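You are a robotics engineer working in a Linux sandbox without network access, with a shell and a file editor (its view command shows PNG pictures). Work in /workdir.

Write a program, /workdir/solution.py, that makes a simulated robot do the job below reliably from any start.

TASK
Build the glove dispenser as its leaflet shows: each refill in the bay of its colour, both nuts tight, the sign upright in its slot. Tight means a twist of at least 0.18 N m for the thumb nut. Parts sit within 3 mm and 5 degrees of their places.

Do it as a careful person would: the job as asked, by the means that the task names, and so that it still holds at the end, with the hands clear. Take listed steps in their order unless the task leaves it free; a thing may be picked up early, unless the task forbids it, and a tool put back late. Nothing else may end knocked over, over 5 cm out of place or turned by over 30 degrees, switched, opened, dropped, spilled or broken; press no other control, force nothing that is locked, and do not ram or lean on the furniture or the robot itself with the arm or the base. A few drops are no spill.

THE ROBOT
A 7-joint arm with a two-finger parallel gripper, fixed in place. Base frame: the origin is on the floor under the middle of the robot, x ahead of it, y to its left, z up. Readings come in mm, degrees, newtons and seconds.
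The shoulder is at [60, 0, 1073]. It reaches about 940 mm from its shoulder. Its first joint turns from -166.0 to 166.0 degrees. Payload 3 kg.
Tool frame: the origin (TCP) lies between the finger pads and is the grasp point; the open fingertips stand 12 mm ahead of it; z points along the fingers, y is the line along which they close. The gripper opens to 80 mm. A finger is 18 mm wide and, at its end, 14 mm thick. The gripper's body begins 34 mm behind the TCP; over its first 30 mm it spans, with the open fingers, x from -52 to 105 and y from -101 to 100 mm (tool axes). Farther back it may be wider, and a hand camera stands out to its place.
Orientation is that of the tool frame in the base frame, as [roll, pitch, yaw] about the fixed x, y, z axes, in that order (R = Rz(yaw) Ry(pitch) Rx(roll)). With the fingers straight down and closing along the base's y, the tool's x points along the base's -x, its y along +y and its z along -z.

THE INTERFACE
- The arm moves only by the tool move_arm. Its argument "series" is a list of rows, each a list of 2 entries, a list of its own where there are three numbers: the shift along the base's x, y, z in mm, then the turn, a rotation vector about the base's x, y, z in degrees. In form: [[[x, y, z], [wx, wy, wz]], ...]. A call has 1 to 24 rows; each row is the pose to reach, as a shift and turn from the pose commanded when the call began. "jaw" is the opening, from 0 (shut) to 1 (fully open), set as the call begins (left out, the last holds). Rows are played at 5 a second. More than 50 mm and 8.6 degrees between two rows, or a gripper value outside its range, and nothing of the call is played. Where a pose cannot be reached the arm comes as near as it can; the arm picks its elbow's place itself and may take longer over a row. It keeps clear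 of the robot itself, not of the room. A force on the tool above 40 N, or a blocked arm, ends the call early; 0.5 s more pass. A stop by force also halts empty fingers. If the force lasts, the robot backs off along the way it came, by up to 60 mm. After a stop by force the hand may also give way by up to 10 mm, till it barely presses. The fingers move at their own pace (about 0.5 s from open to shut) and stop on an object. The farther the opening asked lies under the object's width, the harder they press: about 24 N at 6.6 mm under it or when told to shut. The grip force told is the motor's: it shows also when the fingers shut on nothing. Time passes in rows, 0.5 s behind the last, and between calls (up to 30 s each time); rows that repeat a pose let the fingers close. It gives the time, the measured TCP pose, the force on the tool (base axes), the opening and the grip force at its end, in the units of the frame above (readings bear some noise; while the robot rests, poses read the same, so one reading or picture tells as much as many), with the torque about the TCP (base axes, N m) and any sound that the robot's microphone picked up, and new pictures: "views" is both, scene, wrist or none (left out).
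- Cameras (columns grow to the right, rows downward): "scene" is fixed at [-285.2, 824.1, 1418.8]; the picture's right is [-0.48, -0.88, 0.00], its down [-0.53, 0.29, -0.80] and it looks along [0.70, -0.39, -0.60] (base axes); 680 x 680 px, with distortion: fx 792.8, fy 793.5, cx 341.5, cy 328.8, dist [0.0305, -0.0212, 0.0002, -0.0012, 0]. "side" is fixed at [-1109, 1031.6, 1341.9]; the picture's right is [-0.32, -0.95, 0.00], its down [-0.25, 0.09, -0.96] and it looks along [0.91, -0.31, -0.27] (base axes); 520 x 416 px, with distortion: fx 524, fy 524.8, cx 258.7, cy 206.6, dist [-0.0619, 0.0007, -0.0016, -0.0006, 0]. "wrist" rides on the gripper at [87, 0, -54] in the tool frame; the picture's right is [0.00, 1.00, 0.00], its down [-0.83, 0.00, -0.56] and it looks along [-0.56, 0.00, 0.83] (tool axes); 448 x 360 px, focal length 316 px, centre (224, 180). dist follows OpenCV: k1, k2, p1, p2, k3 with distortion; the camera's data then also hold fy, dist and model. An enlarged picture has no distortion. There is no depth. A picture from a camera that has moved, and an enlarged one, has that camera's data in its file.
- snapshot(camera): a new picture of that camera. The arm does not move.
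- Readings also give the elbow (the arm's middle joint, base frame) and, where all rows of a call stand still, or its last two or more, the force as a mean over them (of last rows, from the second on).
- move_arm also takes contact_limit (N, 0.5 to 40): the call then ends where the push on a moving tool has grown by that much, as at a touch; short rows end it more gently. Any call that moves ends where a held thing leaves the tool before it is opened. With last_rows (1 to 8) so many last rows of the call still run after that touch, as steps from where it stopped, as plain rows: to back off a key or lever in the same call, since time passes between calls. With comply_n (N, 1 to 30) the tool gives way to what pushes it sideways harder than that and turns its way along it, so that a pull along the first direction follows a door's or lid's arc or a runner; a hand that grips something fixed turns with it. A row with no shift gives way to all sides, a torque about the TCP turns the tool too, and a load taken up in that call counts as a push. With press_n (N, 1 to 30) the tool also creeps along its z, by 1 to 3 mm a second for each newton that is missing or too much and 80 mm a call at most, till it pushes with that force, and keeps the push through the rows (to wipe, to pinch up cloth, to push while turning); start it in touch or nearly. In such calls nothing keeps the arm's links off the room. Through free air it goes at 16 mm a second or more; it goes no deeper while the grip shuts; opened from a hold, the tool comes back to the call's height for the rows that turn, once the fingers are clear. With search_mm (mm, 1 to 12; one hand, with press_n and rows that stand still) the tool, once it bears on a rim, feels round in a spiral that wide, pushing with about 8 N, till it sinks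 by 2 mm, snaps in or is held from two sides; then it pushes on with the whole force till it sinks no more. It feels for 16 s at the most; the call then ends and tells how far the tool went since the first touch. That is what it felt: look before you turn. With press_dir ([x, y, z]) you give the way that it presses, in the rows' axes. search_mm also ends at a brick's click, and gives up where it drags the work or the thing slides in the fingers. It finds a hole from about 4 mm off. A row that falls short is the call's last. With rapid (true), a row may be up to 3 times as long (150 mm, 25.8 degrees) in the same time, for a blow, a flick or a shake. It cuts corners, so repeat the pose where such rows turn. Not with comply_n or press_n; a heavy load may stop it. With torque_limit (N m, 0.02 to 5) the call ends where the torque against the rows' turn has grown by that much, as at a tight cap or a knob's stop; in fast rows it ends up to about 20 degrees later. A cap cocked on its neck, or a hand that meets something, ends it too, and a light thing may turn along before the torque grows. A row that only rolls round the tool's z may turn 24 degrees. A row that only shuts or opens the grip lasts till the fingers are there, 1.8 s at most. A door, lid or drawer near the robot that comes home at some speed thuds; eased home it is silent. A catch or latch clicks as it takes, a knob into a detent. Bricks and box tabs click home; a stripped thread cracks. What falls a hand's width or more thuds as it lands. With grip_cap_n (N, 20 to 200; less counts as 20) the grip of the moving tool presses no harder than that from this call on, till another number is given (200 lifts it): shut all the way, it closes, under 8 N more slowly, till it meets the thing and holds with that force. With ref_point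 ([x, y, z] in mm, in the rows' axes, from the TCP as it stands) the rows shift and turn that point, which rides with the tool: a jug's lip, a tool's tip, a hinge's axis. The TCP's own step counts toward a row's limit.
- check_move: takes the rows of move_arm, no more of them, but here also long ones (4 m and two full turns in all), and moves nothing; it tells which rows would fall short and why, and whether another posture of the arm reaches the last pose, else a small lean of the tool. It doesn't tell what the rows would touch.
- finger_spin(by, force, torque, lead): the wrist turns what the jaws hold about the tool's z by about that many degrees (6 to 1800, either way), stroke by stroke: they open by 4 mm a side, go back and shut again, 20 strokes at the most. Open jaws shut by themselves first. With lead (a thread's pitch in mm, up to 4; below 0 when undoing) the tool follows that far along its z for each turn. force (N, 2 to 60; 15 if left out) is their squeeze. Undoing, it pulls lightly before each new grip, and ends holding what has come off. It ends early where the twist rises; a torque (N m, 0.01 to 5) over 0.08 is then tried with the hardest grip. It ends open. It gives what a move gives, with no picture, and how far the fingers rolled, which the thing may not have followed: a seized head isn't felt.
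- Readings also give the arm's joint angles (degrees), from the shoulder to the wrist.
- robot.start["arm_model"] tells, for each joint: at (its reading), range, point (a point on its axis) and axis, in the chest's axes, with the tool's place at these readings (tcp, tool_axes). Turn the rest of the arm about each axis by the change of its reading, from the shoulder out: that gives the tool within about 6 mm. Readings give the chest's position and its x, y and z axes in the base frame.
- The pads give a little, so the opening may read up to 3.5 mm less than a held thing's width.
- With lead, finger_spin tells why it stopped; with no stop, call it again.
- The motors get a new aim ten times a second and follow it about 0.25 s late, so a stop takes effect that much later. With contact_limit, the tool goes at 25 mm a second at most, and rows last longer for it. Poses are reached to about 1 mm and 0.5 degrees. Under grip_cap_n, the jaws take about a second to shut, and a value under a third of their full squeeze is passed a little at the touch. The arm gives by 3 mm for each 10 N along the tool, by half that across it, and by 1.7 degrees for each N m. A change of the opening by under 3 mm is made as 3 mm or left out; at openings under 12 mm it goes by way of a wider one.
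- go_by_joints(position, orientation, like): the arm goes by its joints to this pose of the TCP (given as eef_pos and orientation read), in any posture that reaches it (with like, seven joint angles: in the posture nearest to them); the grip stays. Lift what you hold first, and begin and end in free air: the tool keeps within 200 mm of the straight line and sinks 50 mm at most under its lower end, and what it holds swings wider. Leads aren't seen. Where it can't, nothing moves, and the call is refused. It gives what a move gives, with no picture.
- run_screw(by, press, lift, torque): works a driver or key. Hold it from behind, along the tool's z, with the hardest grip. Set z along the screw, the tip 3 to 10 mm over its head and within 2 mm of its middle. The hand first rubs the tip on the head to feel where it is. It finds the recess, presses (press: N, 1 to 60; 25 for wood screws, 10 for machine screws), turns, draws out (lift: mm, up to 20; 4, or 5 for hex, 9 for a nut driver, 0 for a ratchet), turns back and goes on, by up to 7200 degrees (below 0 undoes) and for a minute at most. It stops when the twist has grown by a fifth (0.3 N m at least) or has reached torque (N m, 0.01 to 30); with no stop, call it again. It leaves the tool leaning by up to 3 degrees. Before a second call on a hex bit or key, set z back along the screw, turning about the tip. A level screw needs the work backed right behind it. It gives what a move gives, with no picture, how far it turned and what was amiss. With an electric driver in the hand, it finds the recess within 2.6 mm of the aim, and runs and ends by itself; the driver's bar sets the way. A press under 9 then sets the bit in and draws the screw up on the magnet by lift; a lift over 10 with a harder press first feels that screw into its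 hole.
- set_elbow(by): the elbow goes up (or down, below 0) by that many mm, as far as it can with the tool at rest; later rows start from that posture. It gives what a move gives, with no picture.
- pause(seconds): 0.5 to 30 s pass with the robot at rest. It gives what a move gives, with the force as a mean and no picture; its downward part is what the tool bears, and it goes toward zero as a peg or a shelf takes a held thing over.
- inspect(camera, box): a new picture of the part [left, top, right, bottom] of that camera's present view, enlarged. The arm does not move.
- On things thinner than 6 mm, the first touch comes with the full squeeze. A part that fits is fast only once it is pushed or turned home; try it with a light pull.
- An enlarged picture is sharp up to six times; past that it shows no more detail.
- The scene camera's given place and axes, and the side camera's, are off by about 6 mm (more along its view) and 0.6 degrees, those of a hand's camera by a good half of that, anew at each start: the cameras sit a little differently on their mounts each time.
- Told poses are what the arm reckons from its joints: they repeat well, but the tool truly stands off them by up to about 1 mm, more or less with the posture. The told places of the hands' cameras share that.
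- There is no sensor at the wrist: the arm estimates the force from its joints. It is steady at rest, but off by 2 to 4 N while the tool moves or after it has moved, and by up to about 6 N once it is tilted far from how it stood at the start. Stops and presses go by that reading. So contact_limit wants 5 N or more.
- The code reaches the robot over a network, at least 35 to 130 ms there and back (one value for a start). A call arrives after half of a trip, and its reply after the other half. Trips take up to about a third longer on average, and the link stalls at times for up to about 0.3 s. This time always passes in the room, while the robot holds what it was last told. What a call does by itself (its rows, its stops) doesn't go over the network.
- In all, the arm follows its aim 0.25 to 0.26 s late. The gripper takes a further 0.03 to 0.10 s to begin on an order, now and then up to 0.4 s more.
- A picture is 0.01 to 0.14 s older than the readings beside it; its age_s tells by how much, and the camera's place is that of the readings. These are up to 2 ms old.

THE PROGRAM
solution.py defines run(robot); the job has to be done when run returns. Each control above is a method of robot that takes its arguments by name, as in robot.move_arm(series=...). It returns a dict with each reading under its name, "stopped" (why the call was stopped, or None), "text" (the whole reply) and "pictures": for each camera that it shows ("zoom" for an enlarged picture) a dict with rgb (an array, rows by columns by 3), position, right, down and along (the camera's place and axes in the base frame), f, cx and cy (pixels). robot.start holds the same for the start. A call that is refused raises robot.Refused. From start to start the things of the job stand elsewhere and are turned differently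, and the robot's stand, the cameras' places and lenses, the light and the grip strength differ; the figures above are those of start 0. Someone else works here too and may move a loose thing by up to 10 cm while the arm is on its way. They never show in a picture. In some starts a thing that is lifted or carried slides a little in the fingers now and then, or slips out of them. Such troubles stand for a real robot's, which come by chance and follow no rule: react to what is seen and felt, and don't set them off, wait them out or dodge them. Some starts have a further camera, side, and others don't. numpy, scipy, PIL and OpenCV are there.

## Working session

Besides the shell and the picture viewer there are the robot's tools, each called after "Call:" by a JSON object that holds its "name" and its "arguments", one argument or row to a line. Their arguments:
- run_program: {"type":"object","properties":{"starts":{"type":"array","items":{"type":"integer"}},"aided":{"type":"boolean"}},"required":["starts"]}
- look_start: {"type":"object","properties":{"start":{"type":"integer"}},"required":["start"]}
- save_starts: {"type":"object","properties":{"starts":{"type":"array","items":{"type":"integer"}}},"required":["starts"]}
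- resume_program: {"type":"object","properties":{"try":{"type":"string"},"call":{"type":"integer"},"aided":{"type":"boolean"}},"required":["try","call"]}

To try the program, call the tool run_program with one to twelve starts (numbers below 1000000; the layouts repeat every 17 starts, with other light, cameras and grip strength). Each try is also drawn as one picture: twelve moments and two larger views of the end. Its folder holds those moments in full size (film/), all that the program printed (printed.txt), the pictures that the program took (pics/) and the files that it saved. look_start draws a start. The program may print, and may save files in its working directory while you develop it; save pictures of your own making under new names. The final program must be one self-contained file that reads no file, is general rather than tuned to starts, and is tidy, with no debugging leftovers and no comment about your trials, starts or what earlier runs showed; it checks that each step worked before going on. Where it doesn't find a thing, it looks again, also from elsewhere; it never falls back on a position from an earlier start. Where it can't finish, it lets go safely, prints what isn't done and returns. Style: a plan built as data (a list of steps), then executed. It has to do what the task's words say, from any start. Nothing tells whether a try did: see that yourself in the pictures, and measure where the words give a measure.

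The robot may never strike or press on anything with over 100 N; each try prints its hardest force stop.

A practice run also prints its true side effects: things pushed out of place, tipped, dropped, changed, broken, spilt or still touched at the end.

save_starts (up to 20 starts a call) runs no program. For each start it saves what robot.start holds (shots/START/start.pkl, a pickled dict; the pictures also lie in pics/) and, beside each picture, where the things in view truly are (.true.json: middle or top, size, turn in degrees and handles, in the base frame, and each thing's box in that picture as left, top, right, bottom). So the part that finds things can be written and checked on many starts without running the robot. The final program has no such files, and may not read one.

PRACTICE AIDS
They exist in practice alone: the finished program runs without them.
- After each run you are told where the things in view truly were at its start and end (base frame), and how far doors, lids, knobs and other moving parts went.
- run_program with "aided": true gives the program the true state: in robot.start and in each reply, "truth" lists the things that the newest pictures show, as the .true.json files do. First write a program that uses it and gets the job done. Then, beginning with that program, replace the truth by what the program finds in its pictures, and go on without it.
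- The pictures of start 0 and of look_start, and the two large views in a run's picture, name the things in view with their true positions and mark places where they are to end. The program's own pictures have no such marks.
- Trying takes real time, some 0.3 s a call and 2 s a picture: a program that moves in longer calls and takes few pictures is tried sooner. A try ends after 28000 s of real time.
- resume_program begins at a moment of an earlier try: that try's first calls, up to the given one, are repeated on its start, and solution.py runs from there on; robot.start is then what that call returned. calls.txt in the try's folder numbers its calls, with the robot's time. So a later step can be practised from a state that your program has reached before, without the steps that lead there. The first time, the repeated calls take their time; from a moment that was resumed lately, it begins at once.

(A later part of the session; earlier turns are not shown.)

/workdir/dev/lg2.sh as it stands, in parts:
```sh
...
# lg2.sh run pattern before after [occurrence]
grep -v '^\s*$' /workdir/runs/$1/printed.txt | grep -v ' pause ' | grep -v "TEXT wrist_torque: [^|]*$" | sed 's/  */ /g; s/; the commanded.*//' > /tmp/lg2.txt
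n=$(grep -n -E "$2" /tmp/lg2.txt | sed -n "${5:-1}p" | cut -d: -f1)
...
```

View /workdir/v/f87.jpg

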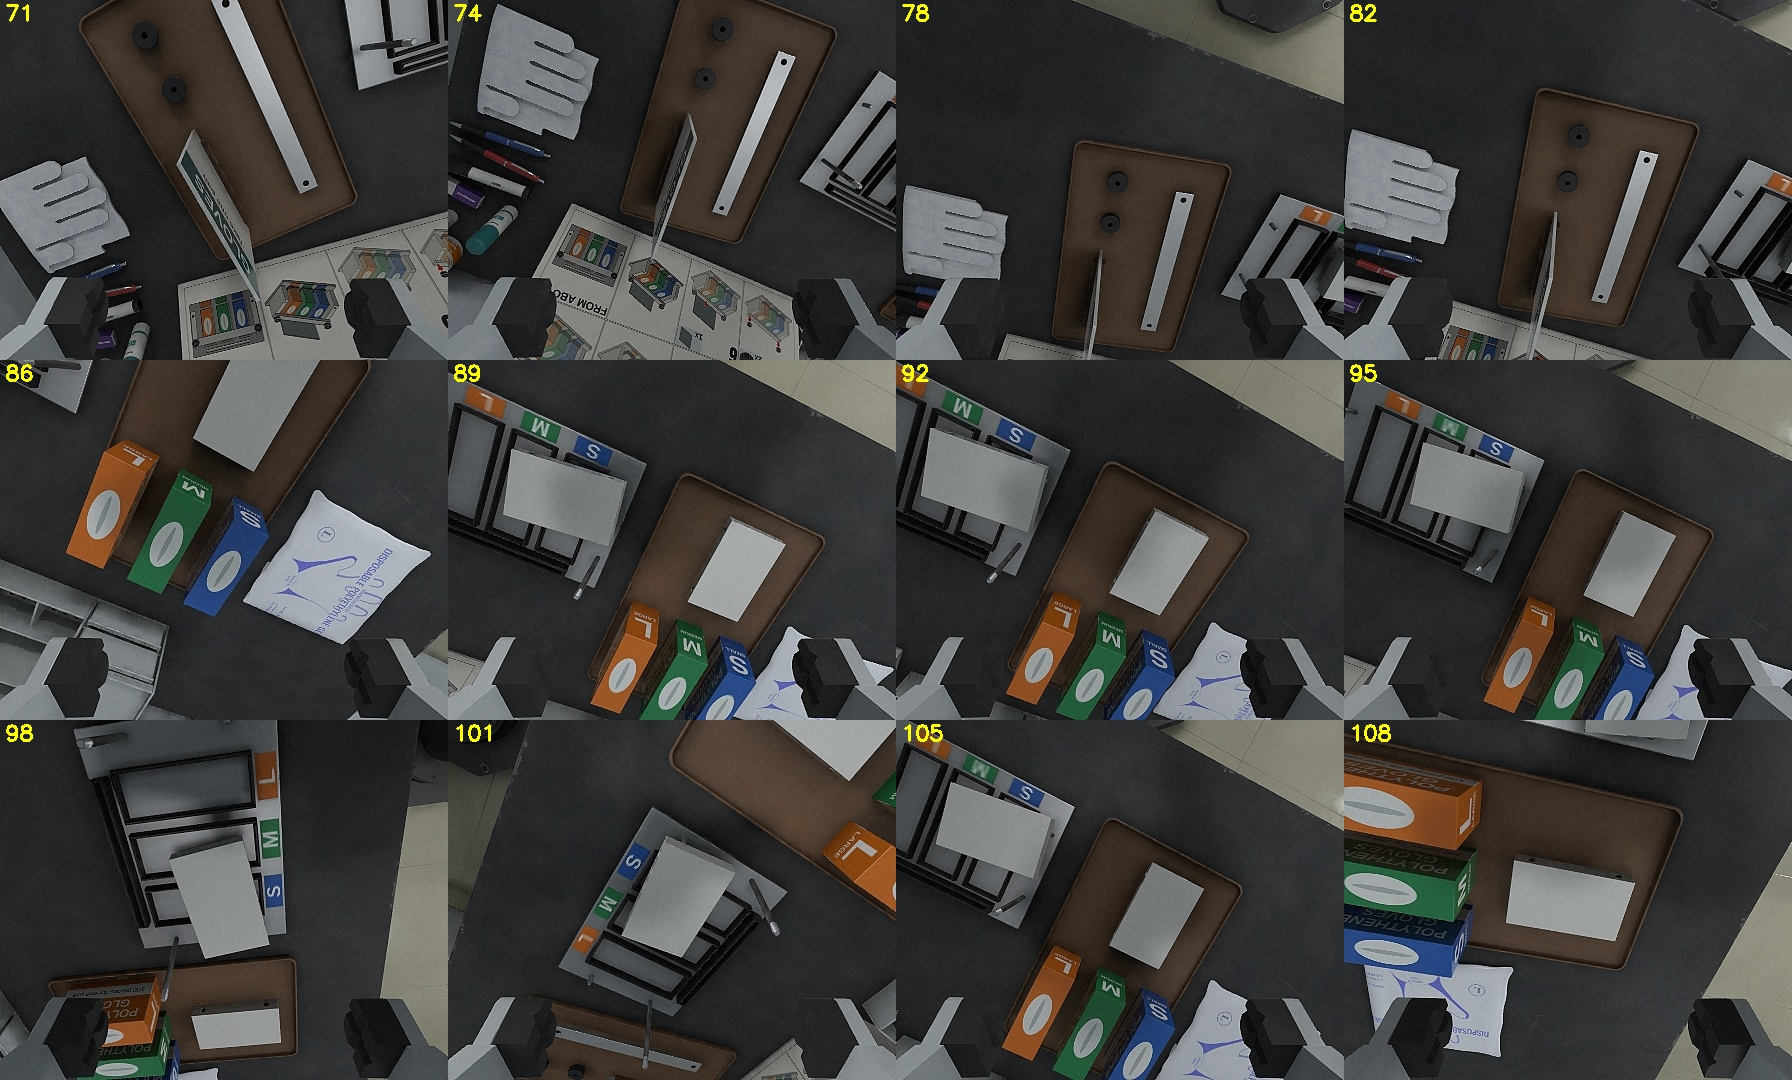

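```bash
cd /workdir; awk '/> fit right thumb nut/{f=1} f' runs/037_start89/printed.txt | grep "^[>!]\|FALLEN\|TURN\|PARTS\|GRASP\|FIT.*see_lo\|CONFIRM" | sed 's/; the commanded.*//' | cut -c1-200 | head -40; echo; grep -n "^[>!]\|FALLEN\|PARTS\|CONFIRM" runs/037_start90/printed.txt | head -50 | cut -c1-330; echo;  grep -n "^[>!]\|FALLEN\|PARTS\|CONFIRM" runs/037_start89/printed.txt | head -14 | cut -c1-420
```

```text
> fit right thumb nut
> survey
 PARTS [('sign', [718.2, 300.1, 791.5]), ('thumb nut', [613.3, 232.5, 730.6])]
 GRASP thumb nut cost 1.99 gap 44.0 grip [-0.   0.   9.5] pitch 0 posture [192.02  32.79] [258.25 -83.58]
> surround thumb nut
 GRASP thumb nut cost 1.99 gap 44.0 grip [-0.   0.   9.5] pitch 0 posture [192.02  32.79] [258.25 -83.58]
 FIT77 see_loose x9 sup 0.06 col 0.12 seen 1.00 moved [ 0.15 -0.67  0.05  0.02 -0.02  0.  ] at [613.4  231.85 730.68] yaw -0.00 pics [497, 498]
! surround: Trouble the thumb nut is not where it was
> recover
> fit right thumb nut
> survey
> confirm sign
 CONFIRM [718.   300.13 791.86]
> confirm thumb nut
 CONFIRM None
> spot_fallen thumb nut
 FALLEN None
> confirm thumb nut
 CONFIRM [627.65 288.23 731.77]
 PARTS [('sign', [718.0, 300.1, 791.9]), ('thumb nut', [627.7, 288.2, 731.8])]
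 GRASP thumb nut cost 10.00 
> surround thumb nut
 GRASP thumb nut cost 10.00 
! surround: Trouble no room to take the thumb nut
> recover
> fit right thumb nut
> survey
> confirm sign
 CONFIRM [718.14 299.99 791.89]
> confirm thumb nut
 CONFIRM [627.54 288.11 731.48]
 PARTS [('sign', [718.1, 300.0, 791.9]), ('thumb nut', [627.5, 288.1, 731.5])]
 GRASP thumb nut cost 10.00 
> surround thumb nut
 GRASP thumb nut cost 10.00 
! surround: Trouble no room to take the thumb nut
> recover
> fit right thumb nut
> survey
> confirm sign

2:> find_base
5:> calibrate
26:> survey
31:> confirm sign
34: CONFIRM [768.03 316.19 791.2 ]
52:> confirm thumb nut
57: CONFIRM None
81:> confirm thumb nut
87: CONFIRM [667.8  241.8  730.95]
103:> confirm thumb nut
109: CONFIRM None
121:> confirm thumb nut
126: CONFIRM None
127:! survey: Trouble nowhere to be seen: thumb nut
128:> recover
131:> survey
135:> confirm sign
138: CONFIRM [767.66 316.12 791.31]
148:> spot_fallen thumb nut
161: FALLEN None
182:> confirm thumb nut
185: CONFIRM [667.68 242.05 730.69]
186:> confirm thumb nut
189: CONFIRM [620.75 204.07 730.66]
190: PARTS [('sign', [767.7, 316.1, 791.3]), ('blue refill', [262.8, 751.6, 759.4]), ('green refill', [308.7, 704.0, 759.9]), ('orange refill', [354.8, 656.9, 759.8]), ('cheek', [169.1, 624.7, 759.8]), ('cheek', [224.4, 566.9, 760.7]), ('keeper bar', [658.1, 347.4, 729.2]), ('thumb nut', [667.7, 242.1, 730.7]), ('thumb nut', [62
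191:> fit left cheek
192:> survey
193: PARTS [('sign', [767.7, 316.1, 791.3]), ('blue refill', [262.8, 751.6, 759.4]), ('green refill', [308.7, 704.0, 759.9]), ('orange refill', [354.8, 656.9, 759.8]), ('cheek', [169.1, 624.7, 759.8]), ('cheek', [224.4, 566.9, 760.7]), ('keeper bar', [658.1, 347.4, 729.2]), ('thumb nut', [667.7, 242.1, 730.7]), ('thumb nut', [62
196:> surround cheek
214:> take cheek
217:> line_up
230:> insert
251:> let_go
256:> check_seat cheek
268:> fit right cheek
269:> survey
270: PARTS [('sign', [767.7, 316.1, 791.3]), ('blue refill', [262.8, 751.6, 759.4]), ('green refill', [308.7, 704.0, 759.9]), ('orange refill', [354.8, 656.9, 759.8]), ('cheek', [224.4, 566.9, 760.7]), ('keeper bar', [658.1, 347.4, 729.2]), ('thumb nut', [667.7, 242.1, 730.7]), ('thumb nut', [620.7, 204.1, 730.7])]
272:> surround cheek
283:> take cheek
286:> line_up
298:> insert
311:> let_go
316:> check_seat cheek
327:> fit blue refill
328:> survey
329: PARTS [('sign', [767.7, 316.1, 791.3]), ('blue refill', [262.8, 751.6, 759.4]), ('green refill', [308.7, 704.0, 759.9]), ('orange refill', [354.8, 656.9, 759.8]), ('keeper bar', [658.1, 347.4, 729.2]), ('thumb nut', [667.7, 242.1, 730.7]), ('thumb nut', [620.7, 204.1, 730.7])]
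331:> surround blue refill
343:> take blue refill
346:> line_up
358:> insert

2:> find_base
5:> calibrate
25:> survey
31:> confirm sign
34: CONFIRM [718.16 300.13 791.46]
51:> confirm thumb nut
54: CONFIRM [613.25 232.51 730.63]
55:> confirm thumb nut
60: CONFIRM None
67:> confirm thumb nut
70: CONFIRM [564.83 197.94 731.36]
71: PARTS [('sign', [718.2, 300.1, 791.5]), ('blue refill', [257.3, 718.3, 759.8]), ('green refill', [298.3, 666.6, 760.2]), ('orange refill', [339.4, 615.0, 760.2]), ('cheek', [201.4, 538.4, 760.4]), ('cheek', [151.4, 600.8, 762.1]), ('keeper bar', [611.7, 339.4, 728.6]), ('thumb nut', [613.3, 232.5, 730.6]), ('thumb nut', [564.8, 197.9, 731.4])]
72:> fit left cheek
73:> survey
```

View /workdir/runs/037_start89/film.png

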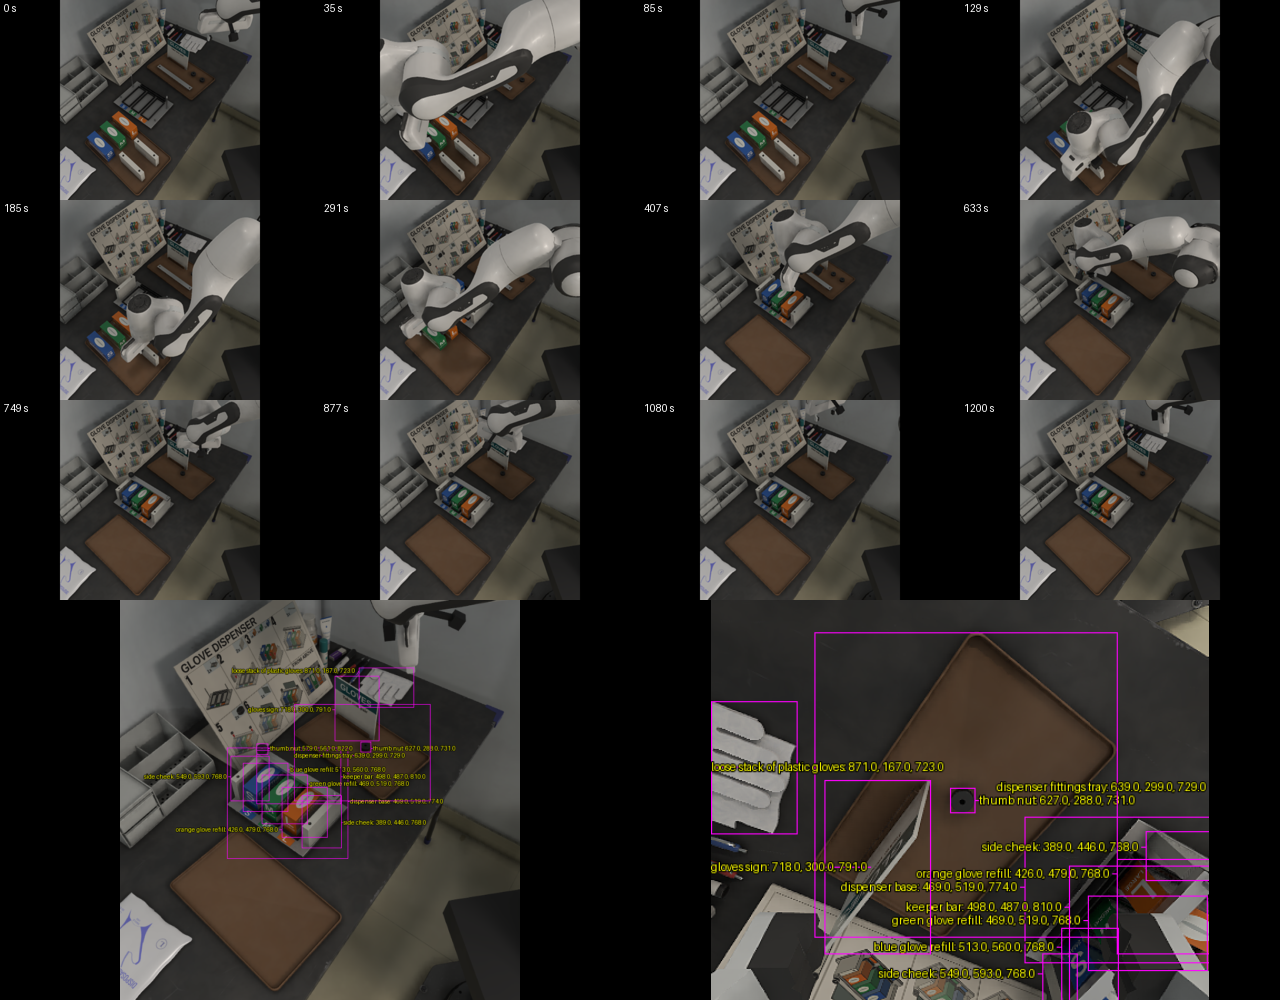

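```bash
cd /workdir && ls dev dev/src && wc -l dev/src/* && cat dev/src/a_geometry.py dev/src/b_shapes.py
```

```text
dev:
build.py
cal009.pkl
dbg.py
draw.py
drops.py
e1.py
e_step.py
ed.py
ex1.py
ex2.py
ex_lib.py
fc.py
fm.py
ft1.py
ft2.py
ft3.py
gp.py
gp2.py
hist.py
inj.py
judge.py
lay.py
lg.sh
lg2.sh
meas.py
meas2.py
meas3.py
mkresume.py
mock1.py
mont.py
mv.py
names.py
off.py
ov.sh
probe.py
rect.py
seat2.py
seat3.py
seatstat.py
sf1.py
sg1.py
sg2.py
sg3.py
sgstat.py
slides.py
sol.py
sp1.py
sp2.py
sp3.py
sp4.py
src
src_022
src_024
src_025
src_026
src_027
src_028
src_031
src_031b
src_032
src_036
stat.py
t1.py
tq1.py
tq2.py
v1.py
v2.py
v3.py
v4.py
v5.py
v6.py
v7.py
v8.py
v9.py

dev/src:
a_geometry.py
b_shapes.py
c_vision.py
d_arm.py
e_kit.py
f_bench.py
g_build.py
h_plan.py
  137 dev/src/a_geometry.py
  210 dev/src/b_shapes.py
  316 dev/src/c_vision.py
  184 dev/src/d_arm.py
  121 dev/src/e_kit.py
  360 dev/src/f_bench.py
  561 dev/src/g_build.py
   58 dev/src/h_plan.py
 1947 total
"""Build the glove dispenser: cheeks, refills, keeper bar, thumb nuts, sign.

Lengths are in mm and angles in degrees. A pose is a 4 x 4 matrix in the robot's base frame.
Things are found by fitting their edge models to pictures, chiefly those of the hand camera.
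"""
import contextlib
import itertools
from dataclasses import dataclass, field

import cv2
import numpy as np
from scipy.optimize import least_squares
from scipy.spatial.transform import Rotation

X, Y, Z = np.eye(3)


class Trouble(Exception):
    """One attempt at a step has failed; the step may be tried again."""


class BadGrip(Trouble):
    """The part in the fingers has to be put down and taken anew."""


class BaseMoved(Trouble):
    """The base has to be looked for anew."""


# ---------------------------------------------------------------- geometry

def first(entry):
    return entry[0]


def shift(x=0.0, y=0.0, z=0.0):
    pose = np.eye(4)
    pose[:3, 3] = x, y, z
    return pose


def turn(axis, angle):
    pose = np.eye(4)
    pose[:3, :3] = Rotation.from_rotvec(np.asarray(axis, float) * angle, degrees=True).as_matrix()
    return pose


def from_twist(twist):
    """The pose of a shift and a rotation vector, given as six numbers."""
    return shift(*twist[:3]) @ turn(twist[3:], 1.0)


def to_twist(pose):
    return np.r_[pose[:3, 3], Rotation.from_matrix(pose[:3, :3]).as_rotvec(degrees=True)]


def inverse(pose):
    result = np.eye(4)
    result[:3, :3] = pose[:3, :3].T
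    result[:3, 3] = -pose[:3, :3].T @ pose[:3, 3]
    return result


def carry(pose, points):
    return np.asarray(points, float) @ pose[:3, :3].T + pose[:3, 3]


def unit(vectors):
    return vectors / (np.linalg.norm(vectors, axis=-1, keepdims=True) + 1e-12)


def wrap(angle):
    return (angle + 180.0) % 360.0 - 180.0


def bearing(vector):
    return float(np.degrees(np.arctan2(vector[1], vector[0])))


def difference(pose, goal):
    """Shift and turn, in base axes, that take a pose to a goal."""
    return np.r_[goal[:3, 3] - pose[:3, 3], to_twist(goal @ inverse(pose))[3:]]


def apart(pose, other):
    """Distance and angle between two poses."""
    step = difference(pose, other)
    return float(np.linalg.norm(step[:3])), float(np.linalg.norm(step[3:]))


def raised(pose, height):
    return shift(z=height) @ pose


def spun(pose, angle):
    """A pose turned on the spot, clockwise as seen from above."""
    return shift(*pose[:3, 3]) @ turn(Z, -angle) @ shift(*-pose[:3, 3]) @ pose


def at_height(pose, height):
    return raised(pose, height - pose[2, 3])


def placed(boxes, pose):
    """Boxes, each a pose and half sizes, carried from a thing's own frame to where the thing is."""
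    return [(pose @ place, half) for place, half in boxes]


def lowest(boxes):
    return min(pose[2, 3] - abs(pose[2, :3]) @ half for pose, half in boxes)


def tilt_of(pose):
    return float(np.degrees(np.arccos(min(1, pose[2, 2]))))


def level(pose):
    return shift(*pose[:3, 3]) @ turn(Z, bearing(pose[:3, 0]))


DOWN = turn(X, 180)


def hand_pose(position, heading, pitch=0.0):
    """Fingers down, the camera's side towards the heading; a positive pitch lowers the camera."""
    return shift(*position) @ turn(Z, heading) @ DOWN @ turn(Y, -pitch)


def backed_off(tool, distance):
    """The tool's pose moved as steeply up as it can go without a shift along its fingers' closing line."""
    return shift(*unit(Z - tool[:3, 1] * tool[2, 1]) * distance) @ tool


def heading_of(tool):
    return bearing(np.cross(Z, tool[:3, 1]))


# ---------------------------------------------------------------- models of the kit and of the hand

OPENING = 80.0
FINGER_TIP = 12.0                       # how far the fingertips stand ahead of the TCP
PLATE = np.array([120.0, 87.0, 5.0])    # half sizes; the base's origin is the middle of the plate's top
PLATE_HEIGHT = 12.0
BAY_PITCH = 60.0
LABEL_Y = -75.0
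STUD_X, STUD_Y, STUD_TOP = 109.0, 44.0, 97.0
SLOT_Y, SLOT_TOP = 74.5, 16.0
TRAY_FLOOR = 4.0
REFILL_COLOURS = ("blue", "green", "orange")
NONE = np.zeros(3)


class Shape:
    """Edges, colour spots and solid boxes of a thing, in its own frame."""

    def __init__(self, half=NONE, step=2.5):
        self.half = np.array(half, float)
        self.step = step
        self.curves = []
        self.posts = []     # upright cylinders (x, y, radius, bottom, top), seen by their outline
        self.spots = []     # (point, face normal, colour)
        self.solids = []    # (pose, half sizes)
        self._samples = None

    def curve(self, points, tangents, face, other, dark=NONE, rim=False):
        """An edge between two faces. dark points to its darker side; a rim shows only as an outline."""
        columns = [np.broadcast_to(c, points.shape) for c in (points, unit(tangents), face, other, dark)]
        self.curves.append(np.column_stack(columns + [np.full((len(points), 2), (rim, len(self.curves)))]))

    def line(self, start, end, face, other, dark=NONE, rim=False):
        start, end = np.array(start, float), np.array(end, float)
        count = max(4, int(np.linalg.norm(end - start) / self.step))
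        self.curve(np.linspace(start, end, count + 2)[1:-1], end - start, face, other, dark, rim)

    def ring(self, middle, radii, up, slopes=(0, 0), dark=0):
        """A level ellipse between two sloping faces; dark is 1 for a darker inside and -1 for a lighter one."""
        for quarter in range(4):
            angles = (quarter - 0.5 + (np.arange(7) + 0.5) / 7) * np.pi / 2
            out = np.column_stack([np.cos(angles), np.sin(angles), np.zeros(7)])
            scale = np.r_[np.broadcast_to(radii, 2), 0]
            faces = [up * np.cos(slope) + out * np.sin(slope) for slope in np.radians(slopes)]
            self.curve(middle + out * scale, np.cross(Z, out) * scale, *faces, -dark * out)

    def sides(self, middle, half_x, half_y):
        """The sides of a level rectangle, as start, end and outward direction."""
        for out, along in ((X * half_x, Y * half_y), (Y * half_y, X * half_x)):
            for sign in (1, -1):
                yield middle + sign * out - along, middle + sign * out + along, unit(sign * out)

    def block(self, middle, half, outline=True):
        self.solids.append((shift(*middle), np.array(half, float)))
        if not outline:
            return
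        for up in (Z, -Z):
            for start, end, out in self.sides(middle + up * half[2], half[0], half[1]):
                self.line(start, end, up, out)
        for a, b in itertools.product((1, -1), repeat=2):
            self.line(middle + half * [a, b, -1], middle + half * [a, b, 1], a * X, b * Y)

    def fence(self, middle, inner, outer, height):
        """A black wall round a rectangle on the plate."""
        for start, end, out in self.sides(middle, *outer):
            self.line(start, end, out, out, dark=Z)
            self.line(start + Z * height, end + Z * height, Z, out, dark=-Z - out, rim=True)
        for start, end, out in self.sides(middle, *inner):
            self.line(start, end, -out, -out, dark=Z)
            self.line(start + Z * height, end + Z * height, Z, -out, dark=out - Z, rim=True)
            thick = (np.r_[outer, 0] - np.r_[inner, 0]) * abs(out) / 2
            self.block((start + end + Z * height) / 2 + thick * out,
                       np.r_[outer, 0] * (1 - abs(out)) + thick + Z * height / 2, outline=False)

    def paint(self, colour, face, xs, ys, zs):
        self.spots += [(np.array(point, float), face, colour) for point in itertools.product(xs, ys, zs)]

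    def add(self, other, pose):
        """Take in the edges and solids of another shape that stands upright at a pose."""
        for rows in other.curves:
            directions = (rows[:, 3:15].reshape(-1, 4, 3) @ pose[:3, :3].T).transpose(1, 0, 2)
            self.curve(carry(pose, rows[:, :3]), *directions, rim=rows[0, 15])
        self.solids += placed(other.solids, pose)

    def samples(self):
        if self._samples is None:
            self._samples = np.vstack(self.curves)
        return self._samples

    def edges_from(self, eye):
        """Points, tangents, dark sides and curve numbers of the edges that face an eye, and what must be in view
        for each to show: the point itself or, for a rim, the bit of the plate behind it."""
        rows = self.samples()
        sight = unit(eye - rows[:, :3])
        face, other, rim = (rows[:, 6:9] * sight).sum(1), (rows[:, 9:12] * sight).sum(1), rows[:, 15] > 0
        behind = rows[:, :3] - sight * (rim * rows[:, 2] / np.maximum(sight[:, 2], 0.05))[:, None]
        outlined = (face > 0) & (other <= 0.02) & np.all(abs(behind[:, :2]) < self.half[:2], axis=1)
        found = [np.column_stack([rows[:, :6], rows[:, 12:15], behind, rows[:, 16]])[
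            np.where(rim, outlined, np.maximum(face, other) > 0.02)]]
        for number, (x, y, radius, bottom, top) in enumerate(self.posts):
            towards = (eye - [x, y, 0]) * [1, 1, 0]
            sine = radius / max(np.linalg.norm(towards), 1e-6)
            for side in (0, 1) if sine < 0.5 else ():
                out = unit(towards) * sine + np.cross(Z, unit(towards)) * np.sqrt(1 - sine ** 2) * (2 * side - 1)
                line = np.linspace([x, y, bottom], [x, y, top], max(5, int((top - bottom) / self.step))) + out * radius
                found.append([np.r_[point, Z, NONE, point, len(self.curves) + 2 * number + side] for point in line])
        found = np.vstack(found)
        return found[:, :3], found[:, 3:6], found[:, 6:9], found[:, 12].astype(int), found[:, 9:12]


def base_shape(colours):
    shape = Shape(PLATE, step=4.0)
    shape.block(-Z * PLATE[2], PLATE, outline=False)
    for start, end, out in shape.sides(NONE, PLATE[0] - 0.2, PLATE[1] - 0.2):
        shape.line(start, end, Z, out)
    for x, colour in zip((-BAY_PITCH, 0, BAY_PITCH), colours):
        shape.fence(X * x, (21, 59), (24.5, 62.5), 9.6)
        for start, end, _ in shape.sides(np.array([x, LABEL_Y, 0.8]), 20.1, 9.55):
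            shape.line(start, end, Z, Z)
        shape.paint(colour, Z, (x - 15, x + 15), (LABEL_Y - 5, LABEL_Y, LABEL_Y + 5), (0.8,))
    shape.fence(Y * SLOT_Y, (75.5, 2.25), (79.6, 6.25), SLOT_TOP - 1.6)
    for x in (-STUD_X, STUD_X):
        shape.posts += [(x, STUD_Y, 3.0, 4, 78), (x, STUD_Y, 3.0, 85, 94), (x, -STUD_Y, 3.0, 2, 10)]
        shape.ring(np.array([x, STUD_Y, STUD_TOP]), 2.0, Z)
        shape.block([x, STUD_Y, STUD_TOP / 2], [2.1, 2.1, STUD_TOP / 2], outline=False)
    return shape


def drilled_shape(half, hole_y, colour):
    shape = Shape(half)
    shape.block(NONE, shape.half)
    for sign in (1, -1):
        for y in (hole_y, -hole_y):
            shape.ring(np.array([0, y, sign * half[2]]), 3.8, sign * Z, dark=1)
        shape.paint(colour, sign * Z, (-half[0] / 2, half[0] / 2), np.linspace(-0.8, 0.8, 7) * hole_y, (sign * half[2],))
        shape.paint(colour, sign * X, (sign * half[0],), np.linspace(-0.8, 0.8, 4) * half[1], (-half[2] / 2, half[2] / 2))
        shape.paint(colour, sign * Y, (0,), (sign * half[1],), (-half[2] / 2, 0, half[2] / 2))
    return shape


def refill_shape(colour):
    shape = Shape((20, 58, 36))
    shape.block(NONE, shape.half)
    shape.ring(Z * 36.0, (13.8, 28.1), Z, dark=-1)
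    shape.paint(colour, Z, (-14, 0, 14), (-52, -38, 38, 52), (36,))
    shape.paint("white", Z, (-8, 8), (-10, 0, 10), (36,))
    shape.paint(colour, -Z, (-14, 0, 14), (-52, -20, 20, 52), (-36,))
    for sign in (1, -1):
        shape.paint(colour, sign * X, (sign * 20,), (-54, 54), (8, 14, 20))
        shape.paint(colour, sign * X, (sign * 20,), (-30, 0, 30), (32,))
        shape.paint(colour, sign * Y, (-17, 17), (sign * 58,), (-30, 0, 30))
    return shape


def nut_shape():
    shape = Shape((13, 13, 7.5))
    shape.block(Z * 1.9, np.array([9, 9, 5.6]), outline=False)
    shape.posts.append((0, 0, 13.2, -2, 6))
    for up, height in ((Z, 7.5), (-Z, -3.75)):
        shape.ring(Z * height - up * 0.6, 13.0, up, (45, 90))
        shape.ring(Z * height, 12.4, up, (0, 45))
        shape.ring(up * 7.5, 3.37, up, dark=1)
        shape.paint("black", up, (-6, 6), (-6, 0, 6), (height,))
    return shape


def sign_shape():
    shape = Shape((2, 75, 67.5))
    shape.block(NONE, shape.half, outline=False)
    shape.paint("white", Z, (0,), np.linspace(-70, 70, 8), (67.5,))
    for start, end, out in shape.sides(Z * 67.5, 2, 75):
        shape.line(start, end, Z, out, dark=out)
    for face in (X, -X):
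        shape.line(face * 2 + [0, -75, 27], face * 2 + [0, 75, 27], face, face, dark=Z)
        shape.paint("teal", face, (2 * face[0],), (-70, -64, -58, 58, 64, 70), (38, 47, 56))
        for end in (Y, -Y):
            corner = face * 2 + end * 75 - Z * 67.5
            shape.line(corner, corner + Z * 135, face, end)
            shape.line(corner, corner - end * 12, face, -Z)
    for end in (Y, -Y):
        shape.line(end * 75 - Z * 67.5 - X * 2, end * 75 - Z * 67.5 + X * 2, end, -Z)
    return shape


def finger_shape(gap):
    """The borders between the black pads and the white fingers, in the tool's frame."""
    shape = Shape(step=1.0)
    for side in (1, -1):
        corner = np.array([8.75, side * (gap / 2 + 9.0), -5.5])
        shape.line(corner + Z, corner + Z * 14, X, X, dark=-side * Y)
        shape.line(corner - side * Y * 1.5, corner - side * Y * 7.5, X, X)
    return shape


def finger_boxes(gap):
    sections = ((-9, FINGER_TIP, 9, 14.5), (-16, -9, 10, 19), (-23, -16, 10.5, 23.5), (-37, -23, 10.5, 26.5))
    return [(shift(0, side * (gap + thick) / 2, (back + front) / 2), np.array([wide, thick / 2, (front - back) / 2]))
            for back, front, wide, thick in sections for side in (1, -1)]


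def body_boxes():
    """The gripper's body, the cameras and the wrist, as boxes in the tool's frame."""
    spans = (((-21, 21), (-102, 102), (-130, -35)), ((-53, -21), (-18, 18), (-85, -43)),
             ((72, 106), (-15, 15), (-80, -34)), ((21, 80), (-8, 8), (-105, -66)),
             ((-27, 27), (-92, 92), (-165, -106)), ((-38, 38), (-58, 0), (-165, -102)))
    boxes = [(shift(*np.mean(span, 1)), np.ptp(span, axis=1) / 2) for span in spans]
    wrist = [(turn(Z, angle) @ shift(z=-181), np.array([45.0, 18.6, 79.0])) for angle in (0, 45, 90, 135)]
    return boxes + wrist
```

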